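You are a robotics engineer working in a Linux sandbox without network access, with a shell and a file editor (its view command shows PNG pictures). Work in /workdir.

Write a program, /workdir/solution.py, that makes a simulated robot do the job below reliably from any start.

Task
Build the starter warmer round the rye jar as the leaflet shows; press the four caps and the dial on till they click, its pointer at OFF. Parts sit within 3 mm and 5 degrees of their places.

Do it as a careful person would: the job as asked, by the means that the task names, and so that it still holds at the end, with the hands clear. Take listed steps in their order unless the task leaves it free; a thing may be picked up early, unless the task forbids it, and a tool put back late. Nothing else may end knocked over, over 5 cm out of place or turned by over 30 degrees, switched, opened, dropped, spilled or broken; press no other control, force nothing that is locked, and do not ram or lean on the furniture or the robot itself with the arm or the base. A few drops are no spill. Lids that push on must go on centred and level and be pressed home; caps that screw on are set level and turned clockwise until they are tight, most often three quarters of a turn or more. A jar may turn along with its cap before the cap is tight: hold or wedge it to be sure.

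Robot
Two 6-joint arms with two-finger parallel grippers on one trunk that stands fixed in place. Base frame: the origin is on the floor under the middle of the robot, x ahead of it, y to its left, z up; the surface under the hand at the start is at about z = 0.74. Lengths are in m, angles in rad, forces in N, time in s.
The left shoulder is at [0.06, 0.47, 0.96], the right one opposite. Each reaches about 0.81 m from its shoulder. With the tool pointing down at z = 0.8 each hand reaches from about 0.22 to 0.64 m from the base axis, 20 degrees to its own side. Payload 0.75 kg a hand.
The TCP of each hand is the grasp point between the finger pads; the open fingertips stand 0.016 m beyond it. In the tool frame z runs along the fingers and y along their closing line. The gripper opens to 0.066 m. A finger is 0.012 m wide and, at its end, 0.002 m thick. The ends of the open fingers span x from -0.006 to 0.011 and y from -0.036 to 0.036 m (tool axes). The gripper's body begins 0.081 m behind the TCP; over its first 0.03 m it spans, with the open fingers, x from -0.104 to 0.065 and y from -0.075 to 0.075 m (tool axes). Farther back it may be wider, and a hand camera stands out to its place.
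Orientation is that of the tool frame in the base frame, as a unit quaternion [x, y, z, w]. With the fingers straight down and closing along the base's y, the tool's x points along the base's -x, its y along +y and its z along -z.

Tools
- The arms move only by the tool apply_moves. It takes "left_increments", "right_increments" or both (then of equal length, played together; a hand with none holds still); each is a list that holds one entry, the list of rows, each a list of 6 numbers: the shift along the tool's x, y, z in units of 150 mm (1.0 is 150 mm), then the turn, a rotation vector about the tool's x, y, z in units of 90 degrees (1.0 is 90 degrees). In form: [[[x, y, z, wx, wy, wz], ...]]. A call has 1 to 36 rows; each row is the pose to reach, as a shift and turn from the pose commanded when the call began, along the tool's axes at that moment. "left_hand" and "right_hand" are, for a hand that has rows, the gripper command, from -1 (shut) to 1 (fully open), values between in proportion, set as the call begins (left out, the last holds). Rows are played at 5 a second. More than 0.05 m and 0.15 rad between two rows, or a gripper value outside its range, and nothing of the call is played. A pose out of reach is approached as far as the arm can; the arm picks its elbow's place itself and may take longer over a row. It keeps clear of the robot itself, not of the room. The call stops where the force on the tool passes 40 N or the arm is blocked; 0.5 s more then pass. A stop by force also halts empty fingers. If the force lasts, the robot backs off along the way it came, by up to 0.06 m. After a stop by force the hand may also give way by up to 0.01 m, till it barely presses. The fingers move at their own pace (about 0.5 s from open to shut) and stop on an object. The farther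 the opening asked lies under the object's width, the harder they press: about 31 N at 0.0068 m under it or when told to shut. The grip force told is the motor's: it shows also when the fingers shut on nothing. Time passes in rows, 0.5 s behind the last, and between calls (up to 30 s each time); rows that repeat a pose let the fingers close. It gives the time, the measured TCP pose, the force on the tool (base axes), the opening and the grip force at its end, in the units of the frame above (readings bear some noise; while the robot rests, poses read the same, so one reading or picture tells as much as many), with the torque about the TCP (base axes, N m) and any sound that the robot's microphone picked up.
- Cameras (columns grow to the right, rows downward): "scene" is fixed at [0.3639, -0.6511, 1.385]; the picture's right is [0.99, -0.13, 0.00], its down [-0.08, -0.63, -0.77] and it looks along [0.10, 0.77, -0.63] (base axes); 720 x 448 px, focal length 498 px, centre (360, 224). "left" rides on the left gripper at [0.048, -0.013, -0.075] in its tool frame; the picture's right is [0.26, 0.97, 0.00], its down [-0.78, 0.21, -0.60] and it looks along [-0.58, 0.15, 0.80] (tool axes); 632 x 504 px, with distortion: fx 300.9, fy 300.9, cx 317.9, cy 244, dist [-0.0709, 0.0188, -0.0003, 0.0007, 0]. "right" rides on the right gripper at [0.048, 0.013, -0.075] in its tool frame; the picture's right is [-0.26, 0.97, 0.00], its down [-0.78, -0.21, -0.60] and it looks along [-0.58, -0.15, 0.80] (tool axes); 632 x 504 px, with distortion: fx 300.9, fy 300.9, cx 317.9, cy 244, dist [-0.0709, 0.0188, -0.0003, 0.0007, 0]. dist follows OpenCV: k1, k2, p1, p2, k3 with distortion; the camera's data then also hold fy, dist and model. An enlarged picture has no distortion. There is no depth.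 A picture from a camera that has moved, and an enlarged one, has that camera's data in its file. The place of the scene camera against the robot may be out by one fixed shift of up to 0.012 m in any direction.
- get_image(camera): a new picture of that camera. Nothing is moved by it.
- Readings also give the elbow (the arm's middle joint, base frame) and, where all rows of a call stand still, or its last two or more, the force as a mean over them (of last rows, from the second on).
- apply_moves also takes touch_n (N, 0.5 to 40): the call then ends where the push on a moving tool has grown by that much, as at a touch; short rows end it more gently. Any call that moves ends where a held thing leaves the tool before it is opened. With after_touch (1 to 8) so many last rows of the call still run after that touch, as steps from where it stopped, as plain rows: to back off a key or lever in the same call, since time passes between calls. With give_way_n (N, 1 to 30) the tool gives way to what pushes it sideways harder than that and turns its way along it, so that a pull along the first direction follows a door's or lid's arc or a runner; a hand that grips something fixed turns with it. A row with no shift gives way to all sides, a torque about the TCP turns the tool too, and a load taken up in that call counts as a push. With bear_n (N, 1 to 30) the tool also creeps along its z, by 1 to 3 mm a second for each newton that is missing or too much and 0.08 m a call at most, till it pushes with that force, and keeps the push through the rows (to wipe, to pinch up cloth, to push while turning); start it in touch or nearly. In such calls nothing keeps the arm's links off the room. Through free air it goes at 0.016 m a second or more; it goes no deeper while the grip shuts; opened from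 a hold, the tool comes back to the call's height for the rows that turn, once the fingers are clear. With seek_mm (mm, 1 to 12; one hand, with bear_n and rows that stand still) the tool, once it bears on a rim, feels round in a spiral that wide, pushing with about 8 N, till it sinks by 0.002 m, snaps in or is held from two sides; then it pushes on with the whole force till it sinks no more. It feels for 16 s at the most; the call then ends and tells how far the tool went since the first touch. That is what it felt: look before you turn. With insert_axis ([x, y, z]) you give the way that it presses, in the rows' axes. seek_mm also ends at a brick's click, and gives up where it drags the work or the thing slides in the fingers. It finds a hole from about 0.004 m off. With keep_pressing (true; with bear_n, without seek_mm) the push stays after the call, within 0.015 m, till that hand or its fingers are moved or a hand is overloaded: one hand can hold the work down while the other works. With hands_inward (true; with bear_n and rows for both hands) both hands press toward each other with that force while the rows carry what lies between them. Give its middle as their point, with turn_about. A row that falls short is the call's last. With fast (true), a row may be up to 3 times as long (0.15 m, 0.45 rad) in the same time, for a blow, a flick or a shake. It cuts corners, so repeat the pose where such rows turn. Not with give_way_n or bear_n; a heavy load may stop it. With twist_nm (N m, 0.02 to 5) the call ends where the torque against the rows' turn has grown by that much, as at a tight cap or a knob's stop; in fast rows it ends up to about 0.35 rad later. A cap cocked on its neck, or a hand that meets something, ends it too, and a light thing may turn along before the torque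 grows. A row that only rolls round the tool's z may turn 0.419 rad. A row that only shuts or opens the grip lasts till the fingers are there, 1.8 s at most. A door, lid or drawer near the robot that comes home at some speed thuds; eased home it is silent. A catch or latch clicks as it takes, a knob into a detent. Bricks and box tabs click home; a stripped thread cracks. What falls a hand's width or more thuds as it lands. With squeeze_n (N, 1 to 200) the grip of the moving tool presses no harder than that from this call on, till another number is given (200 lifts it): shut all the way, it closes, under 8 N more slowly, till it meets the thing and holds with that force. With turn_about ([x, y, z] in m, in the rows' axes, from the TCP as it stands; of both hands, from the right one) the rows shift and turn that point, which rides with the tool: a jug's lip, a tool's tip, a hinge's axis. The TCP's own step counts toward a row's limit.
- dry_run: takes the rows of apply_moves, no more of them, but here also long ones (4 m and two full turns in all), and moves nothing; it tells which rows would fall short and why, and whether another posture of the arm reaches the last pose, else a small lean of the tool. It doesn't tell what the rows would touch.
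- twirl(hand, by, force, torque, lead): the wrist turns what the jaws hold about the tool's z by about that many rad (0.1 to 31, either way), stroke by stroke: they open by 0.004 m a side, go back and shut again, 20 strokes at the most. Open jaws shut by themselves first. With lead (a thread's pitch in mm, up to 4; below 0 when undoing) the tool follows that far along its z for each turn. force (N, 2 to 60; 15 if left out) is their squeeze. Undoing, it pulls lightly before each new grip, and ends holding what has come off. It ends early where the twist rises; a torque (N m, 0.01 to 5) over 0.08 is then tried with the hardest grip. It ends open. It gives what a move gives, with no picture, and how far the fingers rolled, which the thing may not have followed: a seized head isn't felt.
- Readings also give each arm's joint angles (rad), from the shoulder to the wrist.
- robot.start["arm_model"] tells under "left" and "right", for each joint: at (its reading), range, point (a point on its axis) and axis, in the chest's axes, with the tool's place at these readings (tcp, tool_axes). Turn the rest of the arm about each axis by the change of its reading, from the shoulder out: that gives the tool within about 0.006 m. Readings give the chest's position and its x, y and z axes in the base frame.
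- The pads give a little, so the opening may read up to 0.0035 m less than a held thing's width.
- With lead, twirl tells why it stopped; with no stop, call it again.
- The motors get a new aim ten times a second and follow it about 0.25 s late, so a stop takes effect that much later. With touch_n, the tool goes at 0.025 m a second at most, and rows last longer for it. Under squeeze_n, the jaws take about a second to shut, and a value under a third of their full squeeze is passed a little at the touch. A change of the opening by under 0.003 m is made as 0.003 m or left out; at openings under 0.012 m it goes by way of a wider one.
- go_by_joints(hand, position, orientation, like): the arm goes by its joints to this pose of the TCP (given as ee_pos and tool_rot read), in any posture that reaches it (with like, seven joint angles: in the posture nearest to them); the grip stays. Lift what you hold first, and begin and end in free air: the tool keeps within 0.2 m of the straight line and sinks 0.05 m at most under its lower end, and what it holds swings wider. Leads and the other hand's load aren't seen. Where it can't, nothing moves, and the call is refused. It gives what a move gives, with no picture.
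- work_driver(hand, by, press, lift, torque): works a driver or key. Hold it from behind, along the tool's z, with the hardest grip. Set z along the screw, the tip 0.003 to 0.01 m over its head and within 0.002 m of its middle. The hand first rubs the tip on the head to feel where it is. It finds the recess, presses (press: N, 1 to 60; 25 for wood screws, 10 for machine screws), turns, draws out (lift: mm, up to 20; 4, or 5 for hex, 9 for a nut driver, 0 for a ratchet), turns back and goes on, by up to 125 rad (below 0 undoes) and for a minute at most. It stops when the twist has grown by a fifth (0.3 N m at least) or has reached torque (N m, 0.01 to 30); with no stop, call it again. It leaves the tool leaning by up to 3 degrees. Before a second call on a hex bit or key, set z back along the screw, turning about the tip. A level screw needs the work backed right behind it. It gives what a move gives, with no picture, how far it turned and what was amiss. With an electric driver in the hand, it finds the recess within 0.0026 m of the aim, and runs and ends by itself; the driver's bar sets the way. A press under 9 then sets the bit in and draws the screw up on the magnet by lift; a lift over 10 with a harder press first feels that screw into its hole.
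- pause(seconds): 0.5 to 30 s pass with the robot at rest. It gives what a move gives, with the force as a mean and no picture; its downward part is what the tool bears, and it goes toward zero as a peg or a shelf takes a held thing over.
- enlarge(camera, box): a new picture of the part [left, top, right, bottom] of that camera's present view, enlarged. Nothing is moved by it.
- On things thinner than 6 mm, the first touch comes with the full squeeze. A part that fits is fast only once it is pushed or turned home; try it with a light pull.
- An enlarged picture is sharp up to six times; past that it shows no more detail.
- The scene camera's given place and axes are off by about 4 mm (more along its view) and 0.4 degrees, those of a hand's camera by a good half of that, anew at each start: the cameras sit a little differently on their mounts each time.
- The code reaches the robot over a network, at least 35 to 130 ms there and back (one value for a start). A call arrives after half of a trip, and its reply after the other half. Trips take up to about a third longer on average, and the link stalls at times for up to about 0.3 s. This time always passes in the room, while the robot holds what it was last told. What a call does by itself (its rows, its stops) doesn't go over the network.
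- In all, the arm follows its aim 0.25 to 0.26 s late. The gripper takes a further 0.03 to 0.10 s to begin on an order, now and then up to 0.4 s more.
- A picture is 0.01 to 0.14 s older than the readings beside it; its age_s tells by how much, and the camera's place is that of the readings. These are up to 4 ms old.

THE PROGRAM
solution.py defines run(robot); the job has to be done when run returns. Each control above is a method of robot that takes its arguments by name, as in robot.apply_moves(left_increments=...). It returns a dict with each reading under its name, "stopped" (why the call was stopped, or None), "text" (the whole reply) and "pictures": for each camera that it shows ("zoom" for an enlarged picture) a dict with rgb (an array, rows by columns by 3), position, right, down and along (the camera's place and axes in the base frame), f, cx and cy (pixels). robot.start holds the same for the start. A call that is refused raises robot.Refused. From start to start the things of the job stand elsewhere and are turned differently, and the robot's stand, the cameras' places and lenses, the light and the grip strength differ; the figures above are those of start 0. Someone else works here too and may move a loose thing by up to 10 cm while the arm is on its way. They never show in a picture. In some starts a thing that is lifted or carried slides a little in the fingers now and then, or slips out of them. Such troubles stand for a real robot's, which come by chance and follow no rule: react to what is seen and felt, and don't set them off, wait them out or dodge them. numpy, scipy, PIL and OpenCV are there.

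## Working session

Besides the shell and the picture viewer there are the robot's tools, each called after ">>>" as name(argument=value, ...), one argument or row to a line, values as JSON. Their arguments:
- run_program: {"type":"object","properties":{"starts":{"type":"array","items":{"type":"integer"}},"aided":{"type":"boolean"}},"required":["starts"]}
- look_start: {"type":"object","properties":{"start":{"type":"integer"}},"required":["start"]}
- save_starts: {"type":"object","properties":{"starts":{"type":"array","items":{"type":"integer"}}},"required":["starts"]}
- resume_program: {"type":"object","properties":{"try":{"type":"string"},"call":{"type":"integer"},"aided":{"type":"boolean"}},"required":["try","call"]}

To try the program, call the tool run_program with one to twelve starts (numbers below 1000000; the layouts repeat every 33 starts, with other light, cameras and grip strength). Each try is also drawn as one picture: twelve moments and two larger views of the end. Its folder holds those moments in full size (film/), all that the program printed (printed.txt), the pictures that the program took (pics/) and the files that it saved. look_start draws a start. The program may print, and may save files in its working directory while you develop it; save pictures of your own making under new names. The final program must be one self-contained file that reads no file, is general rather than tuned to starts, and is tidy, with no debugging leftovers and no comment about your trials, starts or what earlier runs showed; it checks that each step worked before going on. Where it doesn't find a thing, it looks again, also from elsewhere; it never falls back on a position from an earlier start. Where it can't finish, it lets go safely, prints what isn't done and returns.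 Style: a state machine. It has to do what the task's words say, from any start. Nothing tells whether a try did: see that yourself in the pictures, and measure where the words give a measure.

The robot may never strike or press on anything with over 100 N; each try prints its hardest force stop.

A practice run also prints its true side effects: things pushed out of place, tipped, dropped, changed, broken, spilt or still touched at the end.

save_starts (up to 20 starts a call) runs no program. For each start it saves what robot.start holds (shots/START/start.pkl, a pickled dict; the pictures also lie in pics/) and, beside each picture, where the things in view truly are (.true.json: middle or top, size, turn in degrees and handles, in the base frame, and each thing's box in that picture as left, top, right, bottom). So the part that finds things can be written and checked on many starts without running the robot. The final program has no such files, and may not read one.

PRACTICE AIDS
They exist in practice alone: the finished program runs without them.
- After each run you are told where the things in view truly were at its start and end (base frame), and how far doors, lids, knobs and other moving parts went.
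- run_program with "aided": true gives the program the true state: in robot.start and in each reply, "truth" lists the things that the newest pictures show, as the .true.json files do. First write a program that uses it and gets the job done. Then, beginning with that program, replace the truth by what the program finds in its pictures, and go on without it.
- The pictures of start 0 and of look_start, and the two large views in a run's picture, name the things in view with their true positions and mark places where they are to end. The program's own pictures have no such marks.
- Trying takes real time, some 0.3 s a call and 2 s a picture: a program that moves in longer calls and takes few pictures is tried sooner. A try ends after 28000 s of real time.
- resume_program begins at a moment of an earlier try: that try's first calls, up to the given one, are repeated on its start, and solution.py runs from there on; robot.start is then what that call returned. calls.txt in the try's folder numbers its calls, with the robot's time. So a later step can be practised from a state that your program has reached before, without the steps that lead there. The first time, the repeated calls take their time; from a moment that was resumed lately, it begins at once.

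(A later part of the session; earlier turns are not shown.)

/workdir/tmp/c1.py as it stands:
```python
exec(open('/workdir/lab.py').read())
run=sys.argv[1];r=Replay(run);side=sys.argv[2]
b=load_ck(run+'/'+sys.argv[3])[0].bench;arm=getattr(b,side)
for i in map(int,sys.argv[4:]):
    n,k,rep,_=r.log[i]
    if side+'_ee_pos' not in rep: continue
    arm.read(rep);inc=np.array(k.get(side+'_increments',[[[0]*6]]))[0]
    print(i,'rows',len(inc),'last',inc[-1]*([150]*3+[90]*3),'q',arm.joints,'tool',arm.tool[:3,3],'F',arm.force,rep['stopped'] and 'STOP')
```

```bash
cd /workdir && cat src/e_bench.py
```

```text
# ---------------------------------------------------------------- the bench

WORKSPACE = (0.2, 0.84, -0.54, 0.56)
TABLE_TOP = block(0, 1.2, -1, 1, 0.6, TABLE)
TRUNK = block(-0.3, 0.186, -0.4, 0.4, 0.6, 0.95)
NEIGHBOURS = [block(0.2, 1, 0.54, 1, TABLE, 0.86), block(0.7, 1, -1, -0.36, TABLE, 1.0)]
UNSURVEYED = [block(0.2, 0.75, -0.6, 0.6, TABLE, 0.885),
              Solid([(x, y, z) for x, z in ((0.62, TABLE), (0.78, 1.04), (1.0, TABLE)) for y in (-1, 1)])]
SURVEY_SPOTS = {"left": ((0.33, 0.05), (0.55, 0.05), (0.66, 0.15), (0.6, 0.33), (0.35, 0.33)),
                "right": ((0.33, -0.02), (0.55, -0.02), (0.62, -0.25), (0.38, -0.25))}
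# Height, distance toward the shoulder, and in degrees how far round the base and how far turned the camera is.
BASE_POSTURES = ((0.32, 0.1, 0, 0), (0.25, 0.14, 70, -50), (0.25, 0.05, 0, -115), (0.24, 0.24, 0, -20),
                 (0.3, 0.18, -60, -30), (0.25, 0.14, -70, 60), (0.25, 0.05, 0, 115), (0.3, 0.18, 60, 40))


def clearance(bulk, solids, enough=0.03):
    """The least room between some balls and some solids, told up to what is enough."""
    least, lows, highs = enough, bulk[:, :3] - bulk[:, 3:] - enough, bulk[:, :3] + bulk[:, 3:] + enough
    lowest, highest = lows.min(0), highs.max(0)
    for solid in solids:
        low, high = solid.corners.min(0), solid.corners.max(0)
        if (highest > low).all() and (lowest < high).all():
            near = bulk[((highs > low) & (lows < high)).all(1)]
            least = (solid.gap(near[:, :3]) - near[:, 3]).min(initial=least)
    return least


class Clutter:
    """All that is neither bare table nor a known thing, taken to stand some centimetres high."""
    top = TABLE + 0.05

    def __init__(self, views, solids):
        self.grid = grid = Grid(*WORKSPACE, 0.004)
        bare, steepest = np.zeros((2, len(grid.ys), len(grid.xs)))
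        for view in views:
            wood, shown = grid.seen(view, view.mask("wood"), TABLE)
            hidden = grid.seen(view, view.shade(solids, 6), TABLE)[0] > 0
            steep = shown * np.where(hidden, 0.01, unit(view.eye - grid.points(TABLE))[..., 2])
            bare, steepest = np.where(steep > steepest, np.maximum(wood, hidden), bare), np.maximum(steep, steepest)
        patches = cv2.connectedComponents(cv2.morphologyEx((bare > 0.5).astype("u1"), cv2.MORPH_OPEN, np.ones((3, 3), "u1")))[1]
        taken = (patches != np.bincount(patches[patches > 0]).argmax()).astype("u1")
        taken = cv2.morphologyEx(taken, cv2.MORPH_OPEN, np.ones((4, 4), "u1"))
        taken[[0, -1]] = taken[:, [0, -1]] = 1
        self.distance = (cv2.distanceTransform(1 - taken, cv2.DIST_L2, 5) - cv2.distanceTransform(taken, cv2.DIST_L2, 5)) * grid.cell
        self.corners = np.array([(WORKSPACE[0], WORKSPACE[2], TABLE), (WORKSPACE[1], WORKSPACE[3], self.top)])

    def gap(self, points):
        column, row = np.clip(self.grid.cells(points), 0, np.array(self.distance.shape[::-1]) - 1).T
        return np.maximum(self.distance[row, column], points[:, 2] - self.top)


class Bench:
    """What is known of the things on the table, and the means to look at them and to move among them."""

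    def __init__(self, robot):
        self.robot = robot
        self.left, self.right = self.arms = Arm(robot, "left"), Arm(robot, "right")
        self.lenses = {arm: robot.start["pictures"][arm.name] for arm in self.arms}
        self.base, self.clutter = Base(flat(z=BASE_TOP)), None
        self.things, self.parked = [], set()
        self.stands, self.sightings = [], []  # the poses that the base has had, and how the hands saw it there

    def all(self, kind):
        return [thing for thing in self.things if isinstance(thing, kind)]

    def carrier(self, thing):
        """What a thing stands in or on, or None where that is the table."""
        return next((other for other in self.things if thing in other.riders), None)

    def loose(self):
        """The parts that stand on the table."""
        return [part for part in self.all((Dial, Plate, Jar, Frame, Cap, Lid, Toppled)) if not self.carrier(part)]

    def nearer(self, frame):
        return min(self.arms, key=lambda arm: np.linalg.norm(arm.shoulder[:2] - frame[:2, 3]))

    def lifted(self, thing):
        if self.carrier(thing):
            self.carrier(thing).riders.remove(thing)

    def bodies(self, *without):
        return [solid for thing in self.things if thing not in without for solid in thing.bodies()]

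    def obstacles(self, *without):
        return [TABLE_TOP, TRUNK] + NEIGHBOURS + ([self.clutter] if self.clutter else UNSURVEYED) + self.bodies(*without)

    # ---- moving

    def route(self, arm, goal, hand, solids):
        """The lowest way up, across and down to a set of joint readings that keeps clear, or None."""
        def room(path):
            return clearance(np.vstack([arm.bulk(joints, hand) for joints in path]), solids)

        def rise(joints, height):
            tool = arm.tool_at(joints)
            count = int(np.ceil(max(height - tool[2, 3], 0) / 0.03))
            return [joints] + [arm.drawn_in(raised(tool, (height - tool[2, 3]) * (k + 1) / count)) for k in range(count)]

        ends = min(room([arm.joints]), room([goal]))
        best = None
        for height in np.arange(min(arm.tool[2, 3], arm.tool_at(goal)[2, 3]), 1.14, 0.025):
            up, down = rise(arm.joints, height), rise(goal, height)[::-1]
            if any(joints is None for joints in up + down):
                break
            across = list(np.linspace(up[-1], down[0], int(abs(down[0] - up[-1]).max() / 0.04) + 2))
            free = min(room(across) - 0.01, room(up + down))
            if best is None or free > best[0] + 0.001:
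                best = free, up[1:] + up[-1:] * (len(up) > 1) + across[-1:] * (1 + (len(down) > 1)) + down[1:]
            if free > min(0.015, ends - 0.001) and room(across) > 0.02:
                break
        return best[1] if best and best[0] > min(0, ends - 0.011) else None

    def travel(self, arm, goal, opening=None):
        """Takes an arm, with what it holds, to a set of joint readings; the other arm gets out of the way first."""
        other = self.left if arm is self.right else self.right
        if other not in self.parked:
            self.park(other)
        self.go(arm, goal, opening)

    def go(self, arm, goal, opening=None):
        hand = hand_balls(round(max(arm.opening, opening or 0), 3))
        if arm.load:
            hand = np.vstack([hand, balls(carry(inverse(arm.hold), arm.load.skin()), 0)])
        path = None if goal is None else self.route(arm, goal, hand, self.obstacles(arm.load))
        if path is None:
            raise Setback(f"there is no clear way for the {arm.name} arm")
        self.parked.discard(arm)
        arm.pursue(path, rest=2, opening=opening)

    def park(self, arm):
        self.go(arm, arm.solve(pointing_down((0.33, 0.45 * arm.side, 1.06), 0)))
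        self.parked.add(arm)

    # ---- looking

    def picture(self, arm, around=None, margin=0.02):
        """A new picture from a hand at rest; enlarged, where points are given, to what lies round them."""
        if around is None:
            return View(self.robot.get_image(camera=arm.name)["pictures"][arm.name], arm)
        whole = View(self.lenses[arm], arm)
        pixels = whole.pixels(around)
        pad = margin * whole.focal / np.linalg.norm(around.mean(0) - whole.eye)
        low, high = np.clip(pixels.min(0) - pad, 0, whole.size), np.clip(pixels.max(0) + pad, 0, whole.size)
        size = whole.size * np.clip(((high - low) / whole.size).max(), 1 / 5, 1)
        corner = np.clip((low + high - size) / 2, 0, whole.size - size)
        box = [int(round(value)) for value in (*corner, *corner + size)]
        return View(self.robot.enlarge(camera=arm.name, box=box)["pictures"]["zoom"], arm)

    def face(self, arm, target, height, away=0.0, round_by=0.0, turn=0.0, opening=WIDEST):
        """Shows a point to a hand's camera, from a height over it and some way toward the shoulder."""
        bearing = arm.bearing(target)
        for extra in np.arange(0, 0.3, 0.02):
            eye = target + height * UP - rot([0, 0, bearing + round_by]) @ [away, 0, 0] - rot([0, 0, bearing]) @ [extra, 0, 0]
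            joints = arm.solve(arm.looking(eye, target, bearing + turn))
            if joints is not None and clearance(arm.bulk(joints, hand_balls(WIDEST)), self.obstacles()) > 0.015:
                self.travel(arm, joints, opening)
                return True
        return False

    def screens(self, thing, *without):
        """The solids that can hide a part of a thing."""
        return [solid for solid in self.bodies(thing, *without, *self.all(Pane))
                if solid.corners[:, 2].max() > thing.frame[2, 3] + 0.005]

    def marks(self, kinds, without=None):
        """The outline, in the base's frame, of what it has of some kinds of things."""
        inward = inverse(self.base.frame)
        return joined(*[(mark.outline, inward @ mark.frame, [solid.at(inward) for solid in self.screens(mark)])
                        for mark in [self.base] + self.base.riders if isinstance(mark, kinds) and mark is not without])

    # ---- calibration

    def glimpse_base(self, view, middle, half):
        """The base as one picture shows it, allowing for a camera whose pose is known only roughly."""
        grid = Grid(middle[0] - half, middle[0] + half, middle[1] - half, middle[1] + half, 0.004)
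        image, shown = Base.mosaic([view], grid)
        yaws = Base.yaws()
        scores = np.array([likeness(image, shown, *Base.pattern(*grid.stencil(0.165, yaw))) for yaw in yaws])
        guesses = [self.base.frame]
        for sector in np.split(np.arange(len(yaws)), 6):
            for score, row, column in grid.peaks(scores[sector].max(0), 2, 0.05):
                if score > 0.6 * scores.max():
                    guesses.append(flat(grid.xs[column], grid.ys[row], BASE_TOP, yaws[sector[scores[sector, row, column].argmax()]]))
        outline, reaches = self.marks((Base, Frame)), np.array([10, 7, 4, 2.5, 1.5, 1]) * MM
        fits = [fit([view], outline, guess, [0.03] * 3 + [0.1] * 3, reaches) for guess in guesses]
        best = max(fits, key=lambda found: found.count * found.support)
        return best if best.support > 0.65 and best.count > 90 else None

    def search_base(self):
        for arm, x, y in ((self.left, 0.46, 0.08), (self.left, 0.56, 0.1), (self.left, 0.38, 0.02),
                          (self.right, 0.5, -0.1), (self.left, 0.48, 0.25), (self.right, 0.4, -0.2)):
            if self.face(arm, np.array([x, y, BASE_TOP]), 0.36, 0.1, opening=0):
                found = self.glimpse_base(self.picture(arm), (x, y), 0.3)
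                if found:
                    return self.base.move(level(found.frame, BASE_TOP))
        raise Setback("the base is not in sight")

    def sight_base(self, arm, count):
        """Measures the base from so many postures of an arm, and corrects the arm's errors by them."""
        middle, seen = carry(self.base.frame, [0, -0.0285, 0]), 0
        for height, away, round_by, turn in BASE_POSTURES:
            if seen == count or not self.face(arm, middle, height, away, round_by * DEG, turn * DEG, opening=0):
                continue
            view = self.picture(arm, self.base.bodies()[0].corners, 0.015 if seen > 2 else 0.04)
            found = self.glimpse_base(view, middle, 0.2)
            if found:
                seen += 1
                spread = np.linalg.inv(found.information) + np.diag([0.2 * MM] * 3 + [0.0007] * 3) ** 2
                self.sightings.append((arm, view.joints, inverse(view.frame) @ found.frame, len(self.stands) - 1,
                                       np.linalg.cholesky(np.linalg.inv(spread)).T))
                self.adjust()
        if seen < count * 0.6:
            raise Lost(self.base, f"is not seen well enough by the {arm.name} camera")

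    def calibrate(self, count):
        """Measures the base where it now stands with both hands."""
        self.stands.append(self.base.frame)
        for arm in self.arms:
            self.sight_base(arm, count)

    def adjust(self):
        """Finds the encoder offsets, camera mounts and base poses that explain all sightings of the base."""
        stands, split = self.stands, 2 * len(ERRORS)
        spreads = np.r_[ERRORS, ERRORS, np.ones(3 * len(stands))]

        def misses(values):
            for arm, errors in zip(self.arms, (values * spreads)[:split].reshape(2, -1)):
                arm.correct(errors)
            self.stands = [stand @ flat(x, y, 0, yaw) for stand, (x, y, yaw) in zip(stands, values[split:].reshape(-1, 3))]
            return np.concatenate([values] + [weight @ untwist(inverse(arm.tool_at(joints) @ arm.mount @ seen) @ self.stands[k])
                                              for arm, joints, seen, k, weight in self.sightings])

        values = np.r_[self.left.errors, self.right.errors, np.zeros(3 * len(stands))] / spreads
        misses(least_squares(misses, values, x_scale="jac", loss="soft_l1", f_scale=2, max_nfev=12).x)
        self.base.move(self.stands[-1])

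    # ---- finding things

    def overview(self, arm, spots):
        """Pictures from high above some places on the table."""
        return [self.picture(arm) for x, y in spots
                if self.face(arm, np.array([x, y, TABLE]), 0.38, 0.08, 0, -arm.bearing((x, y)))]

    def learn_wood(self, arm, views):
        """Notes the table's colour in a hand's camera; all other colours are judged against it."""
        grid = Grid(0.3, 0.64, -0.3, 0.33, 0.005)
        seen = [grid.seen(view, view.rgb.astype("f4"), TABLE) for view in views]
        if seen:
            arm.wood = np.median(np.vstack([image[shown] for image, shown in seen]), 0)

    def find(self, kind, views, count, *without):
        """Up to so many things of a kind, off the known ones but some; both their pattern and their outline have to fit."""
        finds = []
        for score, frame in candidates(kind, views, WORKSPACE, count + 2, self.bodies(*without)):
            frame = kind.turned(frame, views)
            found = fit(views, kind.outline, frame, [0.004, 0.004, 1e-5, 1e-5, 1e-5, 0.05], COARSE[1:4],
                        self.screens(kind(frame), *without))
            if found.support > kind.hint:
                finds.append((score + found.support, kind(found.frame)))
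        return [thing for _, thing in sorted(finds, key=lambda find: -find[0])[:count]]

    def take_stock(self, views):
        """Finds all things in the pictures; returns the names of those that are missing."""
        self.things, missing = [self.base], []
        for view in views:
            view.place()
        for kind, count in ((Leaflet, 1), (Lid, 1), (Frame, 1), (Jar, 1), (PaneRack, 1), (PostRack, 1), (Plate, 1),
                            (Dial, 1), (Cap, 4)):
            found = self.find(kind, views, count)
            self.things += found
            missing += [kind.name] * (count - len(found))
        for rack_kind, kind in ((PostRack, Post), (PaneRack, Pane)):
            for rack in self.all(rack_kind):
                rack.riders = [kind(rack.frame @ flat(0, y, RACK_FLOOR - TABLE)) for y in rack.slots]
                self.things += rack.riders
        if not missing:
            self.clutter = Clutter(views, self.bodies())
        return missing

    def relocate(self, thing):
        """Looks for a thing from above: round its last place, and then all over the table."""
        if isinstance(thing, Base):
            return self.search_base()
        if isinstance(thing, (Post, Pane)):
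            raise Lost(thing, "has fallen")
        kind, (x, y) = thing.upright if isinstance(thing, Toppled) else type(thing), thing.frame[:2, 3]
        rounds = ((self.nearer(thing.frame), ((x, y), (x - 0.08, y + 0.06), (x + 0.05, y - 0.06))),
                  *((arm, SURVEY_SPOTS[arm.name]) for arm in self.arms))
        views = []
        for arm, spots in rounds:
            views += self.overview(arm, spots)
            found = views and self.find(kind, views, 1, thing, *thing.riders)
            if found:
                turn = wrap(yaw_of(found[0].frame) - yaw_of(thing.frame), thing.period or 2 * np.pi)
                thing.move(flat(*found[0].frame[:3, 3], yaw_of(thing.frame) + turn))
                if kind.clicks:
                    self.things[self.things.index(thing)] = self.inspect(thing, kind)
                return
        raise Lost(thing, "is nowhere to be seen")

    def inspect(self, part, kind):
        """Looks from close by at whether the dial or a cap stands, lies or is upside down; returns it as what it is."""
        arm = self.nearer(part.frame)
        views = [self.picture(arm, part.bodies()[0].corners, 0.025) for side in np.array([0, 70, -70]) * DEG
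                 if self.face(arm, part.frame[:3, 3], 0.17, 0.1, side, side)]
        spread, screens, tries = [0.006, 0.006, 0.002, 0.001, 0.001, 0.2], self.screens(part), []
        for tip, yaw in [(0.0, 0.0), (np.pi, 0.0)] + [(QUARTER, yaw) for yaw in np.arange(0, 360, 20) * DEG]:
            shape, merit = toppled(kind, tip), 0.0
            frame = fit(views, shape.outline, part.frame @ flat(yaw=yaw), spread, COARSE, screens).frame
            for view in views:
                found = fit([view], shape.outline, frame, spread, FINE, screens)
                merit += (found.support - end_over_end(kind, found.frame @ shape.attitude, view)) / len(views)
            tries.append((merit, shape(level(frame, TABLE))))
        merit, best = max(tries, key=lambda each: each[0])
        self.robot.note("inspect", kind.name, round(merit, 2), best.tip, best.frame[:2, 3] * 1e3, yaw_of(best.frame) / DEG)
        if merit < 0.55:
            raise Lost(part, "does not show from close by")
        return best if best.tip else kind(kind.turned(best.frame, views))
```

```bash
cd /workdir && grep -v "glide" runs/036_start83/trace.txt | sed -n '1,400p' | cut -c1-170 | awk '/@7[0-9][0-9]|@8[0-2][0-9]/' | head -90
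```

```text
@728 924s choose
@770 990s choose
@777 1000s recover
@785 1011s arrange
@785 1011s choose
```

```bash
cd /workdir && awk '/^@728 924s/,/^@8[3-9][0-9] /' runs/036_start83/trace.txt | cut -c1-150 | head -120; ls runs/036_start83/pics | awk -F_ '$1>=725 && $1<=830' | grep png | tr '\n' ' '
```

```text
@728 924s choose
pick post left tilt -0 cost 0.0 [0.429 0.283] -> [0.292 0.083] -89
   sight post rack [ 0.9 -0.3  1.1  0.9 -0.8  4.3] 0.87 73
   sight post [-0.   0.   0.6 -0.8 -2.3 -2.5] 1.0 30
   glide -0.7,-0.9,12/3 -0.8,-0.4,10/2 -1.0,0.3,8/2 -1.1,0.4,8/2 -0.4,0.3,7/2 0.7,0.0,7/2 0.6,0.1,6/2 1.3,-0.1,6/3 0.6,0.0,4/2 0.3,0.2,2/3 0.3,-0.2,1/
   sight post rack [-0.7  0.4  0.1  0.3 -0.4 -1.6] 0.97 56
   sight post [ 0.   0.  -0.9  2.6 -2.2 -1.9] 0.96 23
   grip [-0.5  0.5 -1.   1.  -2.9 -0.9] 15.2
   hold [-1.  -0.3  0.   0.7 -2.  13.6] 0.78 87
   base [ 0.  -0.7 -1.2 -1.9  0.8  0.5] 0.86 128 4
   glide 0.5,-0.5,9/1 0.4,-0.6,8/3 0.3,-1.0,6/2 0.1,-0.3,4/1 -0.1,0.2,2/2 -0.0,-0.1,-0/2
   hold [ 0.  -0.3 -0.1  0.2 -0.5 11.9] 0.77 86
   base [ 0.  -0.2 -0.9 -1.9  0.8 -1.6] 0.87 122 4
   [765 984.5s] the left tool went since the first touch: [-0.0012, -0.0005, -0.0016]
   glide -0.5,0.5,28/3 -0.6,0.5,25/0 -0.3,0.4,24/2 -0.4,0.6,24/1 0.1,0.3,23/2 -0.2,0.4,21/1 0.5,-0.7,21/12
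   seek [  4.   -6.7  -2.5 -24.7 -27.4   3.5]
   down -2.5 [-3.4  6.3 23.9]
   base [-0.1  0.2 -1.2 -4.6 -1.3 -1.8] 0.87 198 4
   check [-0.4  1.1  0.7  4.8  0.  -6. ] 0.93 26
@770 990s choose
pick pane left tilt -10 cost 1.5 [0.387 0.165] -> [ 0.335 -0.021] -93
   sight pane rack [ 1.3 -0.4 -2.4  2.7 -0.5 -0.6] 0.64 87
   sight pane [ 0.6 -0.  -2.2 80.8  0.2 -1.6] 0.78 43
Setback: the pane is in the way of the fingers.
@777 1000s recover
@785 1011s arrange
@785 1011s choose
pick pane left tilt -10 cost 1.5 [0.44  0.166] -> [ 0.335 -0.021] -94
   glide 4.4,-7.3,33/16 2.6,-7.1,33/19 2.1,-6.6,33/20
   sight pane rack [-1.   0.2 -2.5 -0.5  0.1 -2.3] 0.67 110
   sight pane [ 0.1  0.  -2.8  2.4  0.2 -3. ] 0.85 44
   glide -0.3,-1.5,10/0 -1.7,0.2,8/1 -0.9,0.9,8/1 -0.8,1.0,8/2 0.4,0.0,7/1 0.5,-0.0,6/1 0.4,0.1,6/1 0.8,-0.1,5/2 0.5,-0.3,4/2 -0.1,0.6,3/0 -1.7,1.1,-1
   sight pane rack [ 0.2 -0.2 -3.5 -1.7  0.4  0.8] 0.47 62
   sight pane [ 0.6  0.  -3.5  3.4  1.   2.3] 1.0 47
   grip [ 0.2 -1.9 -0.   5.5  9.7 -6.8] 2.0
   hold [ 0.2 -0.  -0.8  3.3  0.8  0.3] 0.89 66
   base [ 0.4  0.7  0.4 -0.1 -0.3  5. ] 0.51 207 4
   glide -0.3,0.5,3/2 -0.0,0.1,2/2 0.2,-0.4,2/2 0.0,-0.1,-1/0
   hold [ 0.  -0.1 -0.4  2.9 -1.3  0. ] 0.86 64
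   base [ 0.   0.   0.3  0.5 -0.7 -0.2] 0.53 206 4
   glide 0.1,-0.6,105/2 0.4,-0.6,103/2 -0.3,0.8,100/2 -0.3,0.9,100/0 -0.2,1.0,100/-0 -0.8,0.3,100/0 -1.2,-0.3,100/-1 -0.1,-2.1,100/1 -0.2,-1.4,98/2 -0
   down -1.8 [ 0.8 -1.6  6.6]
   hold [-3.  -0.2 -0.9  2.2  6.5  0.4] 0.83 60
   in [-3.1 -1.  -1.4 -9.8 -5.4  8. ]
   base [ 0.2 -0.5  0.2  1.3 -0.6 -1.1] 0.47 120 4
   check [-0.  -0.3 -0.1  1.4 -0.   9.4] 0.94 29
@856 1086s choose
725_left.png 726_zoom.png 728_zoom.png 740_zoom.png 744_left.png 752_left.png 776_left.png 777_zoom.png 779_zoom.png 794_zoom.png 799_left.png 807_left.png 819_left.png 820_zoom.png 822_zoom.png 
```

```bash
cd /workdir && cat tmp/v9.py; cat dev.py | head -80; sed -n 1,60p lab.py
```

```text
exec(open('/workdir/lab.py').read())
ims=[];L=[];R={}
for a in sys.argv[1:]:
    run,i=a.split(':');r=R.setdefault(run,None) or Replay(run);R[run]=r
    i=max(k for k in r.files if k<=int(i))
    ims.append(cv2.resize(np.array(Image.open(r.files[i]).convert('RGB')),(440,352),interpolation=cv2.INTER_AREA));L.append(run[-7:]+':%d'%i)
tile(ims,cols=4,labels=L)


# ================================================================ development harness
import sys, pickle as _pk, time as _tm, os as _os, traceback as _tb
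class _Lost(Lost):
    def __init__(s,*a): Exception.__init__(s,*a)
class Logged:
    def __init__(s, robot):
        s._r = robot; s.start = robot.start; s.Refused = robot.Refused; s.log = []; s.truth = robot.start.get('truth'); s.offset = 0; s.scene = robot.start.get('pictures', {}).get('scene')
        s.log.append(('start', {}, s._slim(robot.start), 0))
    def _slim(s, r):
        d = {a: b for a, b in r.items() if a != 'pictures'}
        d['pictures'] = {c: {a: b for a, b in p.items() if a != 'rgb'} for c, p in r.get('pictures', {}).items()}
        return d
    def __getattr__(s, name):
        if name.startswith('_'): raise AttributeError(name)
        def call(**k):
            t = _tm.time()
            try: r = getattr(s._r, name)(**k)
            except s.Refused as e:
                s.log.append((name, k, {'refused': str(e)}, 0)); print('REFUSED', e); raise
            s.log.append((name, k, s._slim(r), _tm.time() - t))
            if r.get('truth'): s.truth = r['truth']
            extra = [l for l in r['text'].split('\n') if not l.startswith(('time_s', 'left_', 'right_', 'chest', 'left joints', 'right joints', 'taken', 'stops so far')) and 'of its own' not in l]
            if extra: print('   [%d %.1fs]' % (s.offset + len(s.log) - 1, r.get('time_s', 0)), ' | '.join(extra)[:400])
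            return r
        return call
    def note(s, *a):
        if a[0] == 'glide':
            s.trail = getattr(s, '_trail', []); s._trail = s.trail + ['%.1f,%.1f,%.0f/%.0f' % (*a[1], a[2][2])]; return
        if getattr(s, '_trail', None): print('   glide', ' '.join(s._trail)); s._trail = []
        print('  ', *[np.round(x, 1) if isinstance(x, (np.ndarray, np.floating)) else x for x in a])
    def spy(s, p, half=0.09):
        c = s.scene
        v = View(c); u = v.pixels(np.array(p)); h = half * v.focal / np.linalg.norm(np.array(p) - v.eye)
        s.enlarge(camera='scene', box=[int(x) for x in np.clip([u[0] - h * 1.6, u[1] - h, u[0] + h * 1.6, u[1] + h], 0, [720, 448, 720, 448])])
    def mark(s, state, label):
        n = s.offset + len(s.log) - 1
        class P(_pk.Pickler):
            def persistent_id(_, o):
                if o is s: return ('robot',)
                if isinstance(o, type) and o.__name__ == 'Tipped': return ('tipped', o.upright.__name__, o.tip)
                if isinstance(o, type) and globals().get(o.__name__) is o and o.__module__ == __name__: return ('class', o.__name__)
        P(open('ck_%d.pkl' % n, 'wb')).dump((state, n, s.scene))
        print('@%d %.0fs %s' % (n, max(l[2].get('time_s', 0) for l in s.log[-4:]), label))
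    def state(s, job, state):
        n = state.__name__
        if n in ('arrange', 'choose', 'recover'): s.mark((job, n), n)
        if n == 'drag':
            p = job.plan; print(n, p.thing.name, p.arm.name, 'tilt %.0f' % (np.arcsin(-p.hold[2, 0]) / DEG), p.thing.frame[:2, 3].round(3), '->', p.path[-1][:2, 3].round(3), '%.0f' % (wrap(yaw_of(p.path[-1]) - yaw_of(p.thing.frame)) / DEG))
        if n in ('pick', 'reseat', 'push'):
            p = job.plan; print(n, p.part.name, p.arm.name, 'tilt %.0f cost %.1f' % (np.arcsin(-p.hold[2, 0]) / DEG, p.cost), p.part.frame[:2, 3].round(3), '->', p.target[:2, 3].round(3), '%.0f' % (wrap(yaw_of(p.target) - yaw_of(p.part.frame)) / DEG))
        if n == 'recover': s.troubles = getattr(s, '_troubles', []); s._troubles = s.troubles + ['@%d %s' % (s.offset + len(s.log) - 1, job.trouble)]
        if n == 'recover' and len(s._troubles) > LIMIT: raise EOFError
    def restore(s):
        if s.start['time_s'] < 1: return None
        class U(_pk.Unpickler):
            def persistent_load(_, p): return s if p[0] == 'robot' else toppled(globals()[p[1]], p[2]) if p[0] == 'tipped' else _Lost if p[1]=='Lost' else globals()[p[1]]
        state, s.offset, s.scene = U(open(open('/workdir/resume.txt').read().strip(), 'rb')).load()
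        for a in state[0].bench.arms: a.__dict__.setdefault('mishaps', []); a.__dict__.setdefault('first_hold', a.hold)
        state[0].__dict__.setdefault('onward', state[0].choose)
        return state
    def save(s):
        _pk.dump(s.log, open('log.pkl', 'wb'))
def run(robot):
    robot = Logged(robot)
    np.set_printoptions(precision=4, suppress=True, linewidth=200)
    try: dev_run(robot)
    except Exception: print('\n'.join(l for l in _tb.format_exc().split('\n') if '~~' not in l and '^^' not in l)[-900:])
    finally:
        robot.save(); sys.stdout.write('#' * 0)

"""offline helpers: exec(open('/workdir/lab.py').read())"""
import glob as _g, pickle, sys, json, time
for _f in sorted(_g.glob('/workdir/src/*.py')): exec(compile(open(_f).read(),_f,'exec'))
from PIL import Image, ImageDraw
np.set_printoptions(precision=3,suppress=True,linewidth=200)
def overlay(view,items,k=1,im=None):
    im=cv2.resize(view.rgb,None,fx=k,fy=k,interpolation=cv2.INTER_CUBIC) if im is None else im
    for pts,col in items:
        for u in view.pixels(np.asarray(pts).reshape(-1,3)):
            if np.all(abs(u)<5e3): cv2.circle(im,tuple(int(a) for a in np.round(((u+.5)*k-.5)*16)),16,col,-1,cv2.LINE_AA,4)
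    return im
def wire(solid,n=12):
    h=ConvexHull(solid.corners);P=[]
    for i,s in enumerate(h.simplices):
        for j,nb in enumerate(h.neighbors[i]):
            if nb>i and abs(h.equations[i,:3]@h.equations[nb,:3])<.9999:
                a,b=solid.corners[np.delete(s,j)];P.append(a+np.linspace(0,1,n)[:,None]*(b-a))
    return np.vstack(P)
def tile(ims,out='/workdir/tmp/a.png',cols=3,labels=None):
    h=max(i.shape[0] for i in ims);w=max(i.shape[1] for i in ims);M=np.zeros((h*((len(ims)+cols-1)//cols),w*cols,3),'u1')
    for k,i in enumerate(ims):
        i=np.ascontiguousarray(i if i.ndim==3 else np.dstack([i]*3)).clip(0,255).astype('u1')
        if labels: cv2.putText(i,str(labels[k]),(3,14),0,.45,(255,255,0),1,cv2.LINE_AA)
        M[k//cols*h:k//cols*h+i.shape[0],k%cols*w:k%cols*w+i.shape[1]]=i
    Image.fromarray(M).save(out)
class Replay:
    """plays back a logged run"""
    class Refused(Exception): pass
    def __init__(s,run):
        s.dir=f'/workdir/runs/{run}';s.log=pickle.load(open(s.dir+'/log.pkl','rb'));s.i=0
        files=sorted((f for f in _g.glob(s.dir+'/pics/*.png') if '/000_' not in f),key=lambda f:int(f.split('/')[-1].split('_')[0]))
        s.files={}
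        idx=[i for i,l in enumerate(s.log) if i and l[2].get('pictures')]
        for i,f in zip(idx[::-1],files[::-1]): s.files[i]=f
        s.start=s.reply(0);s.truth=s.start.get('truth')
    def reply(s,i):
        r=dict(s.log[i][2])
        if 'refused' in r: raise s.Refused(r['refused'])
        r['pictures']={c:dict(p,rgb=np.array(Image.open(s.files[i] if i else f'{s.dir}/pics/000_{c}.png').convert('RGB'))) for c,p in r['pictures'].items() if i or _g.glob(f'{s.dir}/pics/000_{c}.png')}
        return r
    def __getattr__(s,name):
        if name.startswith('_'): raise AttributeError(name)
        def call(**k):
            s.i+=1
            if s.i>=len(s.log) or s.log[s.i][0]!=name: raise EOFError(f'replay ends at {s.i}: {name}')
            return s.reply(s.i)
        return call
def truth(start):
    seen={}
    for c in('scene','left','right'):
        for t in json.load(open(f'/workdir/shots/{start}/pics/000_{c}.true.json'))['things']: seen[(t['name'],tuple(t['centre']))]=t
    return list(seen.values())
class Shot:
    def __init__(s,n): s.start=pickle.load(open(f'/workdir/shots/{n}/start.pkl','rb'))
def load_cal(run):
    r=Replay(run);c=pickle.load(open(r.dir+'/cal.pkl','rb'));b=Bench(r);b.base=Base(c['base'])
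    if 'errors' not in c:
        b.sightings=[(b.left if s[0]=='left' else b.right,)+s[1:] for s in c['sight']];b.base[2,3]=BASE_TOP
        for a in b.arms:a.correct(np.r_[c['cal'][a.name][0],np.zeros(11)])
        b.calibrate();m=b.calibrate();print(run,np.sqrt((m**2).mean(1)).round(1),carry(b.base,[0,-.0285,0])-[t for t in c['truth'] if t['name']=='warmer base'][0]['centre'])
```

```bash
cd /workdir && python3 tmp/v9.py 036_start83:760 036_start83:769 036_start83:770 036_start83:772 036_start83:787 036_start83:804 036_start83:808 036_start83:816 && python3 tmp/c1.py 036_start83 left ck_728 762 763 764 765 766 767 768 771 773 774 775 776 777 | cut -c1-200
```

```text
762 rows 1 last [-0.138  0.081  0.989 -0.038 -0.057  0.001] q [ 1.058  0.46   1.592 -0.03   1.023 -0.602] tool [0.292 0.079 0.863] F [ 0.3 -0.1  1.6] None
763 rows 1 last [-0.066 -0.124  0.986 -0.008 -0.017  0.017] q [ 1.058  0.463  1.593 -0.03   1.021 -0.602] tool [0.292 0.08  0.862] F [0.6 0.4 1.4] None
764 rows 1 last [-0.093  0.01   0.988 -0.025 -0.039  0.005] q [ 1.058  0.463  1.594 -0.029  1.014 -0.602] tool [0.292 0.079 0.861] F [ 0.3 -1.  11.7] None
765 rows 1 last [0. 0. 0. 0. 0. 0.] q [ 1.062  0.494  1.62  -0.033  0.95  -0.592] tool [0.291 0.077 0.841] F [ 0.5 -2.2  9.6] None
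766 rows 4 last [-2.615  0.553 12.606 -0.818 -0.91  -0.296] q [ 1.062  0.492  1.627 -0.036  0.922 -0.591] tool [0.294 0.075 0.84 ] F [-3.4  6.3 23.9] None
767 rows 4 last [-2.466  2.271  0.686 -0.867 -1.054  0.085] q [ 1.061  0.515  1.637 -0.036  0.875 -0.591] tool [0.295 0.072 0.827] F [ 0.8 -1.8  1.4] None
768 rows 8 last [ -6.862   6.034 -71.427  -1.153  -1.56   -0.132] q [ 1.062  0.417  1.611 -0.037  1.001 -0.592] tool [0.292 0.077 0.878] F [ 0.4  0.9 -2.9] None
771 rows 11 last [94.209 82.878 33.907  3.227 14.547 -1.585] q [ 0.849  0.534  1.456 -0.144  1.211 -0.726] tool [0.385 0.15  0.868] F [ 0.4 -2.5  5. ] None
773 rows 1 last [ 3.128 12.514  4.167  4.241 -0.002  0.896] q [ 0.808  0.597  1.382 -0.096  1.284 -0.805] tool [0.394 0.156 0.859] F [-7.1  4.9 -0.6] None
774 rows 3 last [ 0.839 -8.523 13.238 -5.85  -1.287 -0.717] q [ 0.829  0.529  1.508 -0.15   1.121 -0.737] tool [0.393 0.156 0.855] F [ 2.1 -3.7 15. ] None
775 rows 1 last [ 3.046 -4.582  7.688  1.309  1.373  0.129] q [ 0.833  0.525  1.517 -0.156  1.115 -0.729] tool [0.391 0.156 0.855] F [ 0.6 -4.6 15.6] None
776 rows 1 last [ 1.711 -2.22   1.914  0.547  0.602  0.033] q [ 0.836  0.525  1.517 -0.157  1.122 -0.73 ] tool [0.39  0.156 0.855] F [ 1.9 -5.6 18.8] None
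777 rows 1 last [ 2.706 -0.657  2.179  0.479  0.505 -0.197] q [ 0.836  0.525  1.517 -0.156  1.125 -0.73 ] tool [0.389 0.157 0.855] F [ 1.9 -6.5 20.3] None
```

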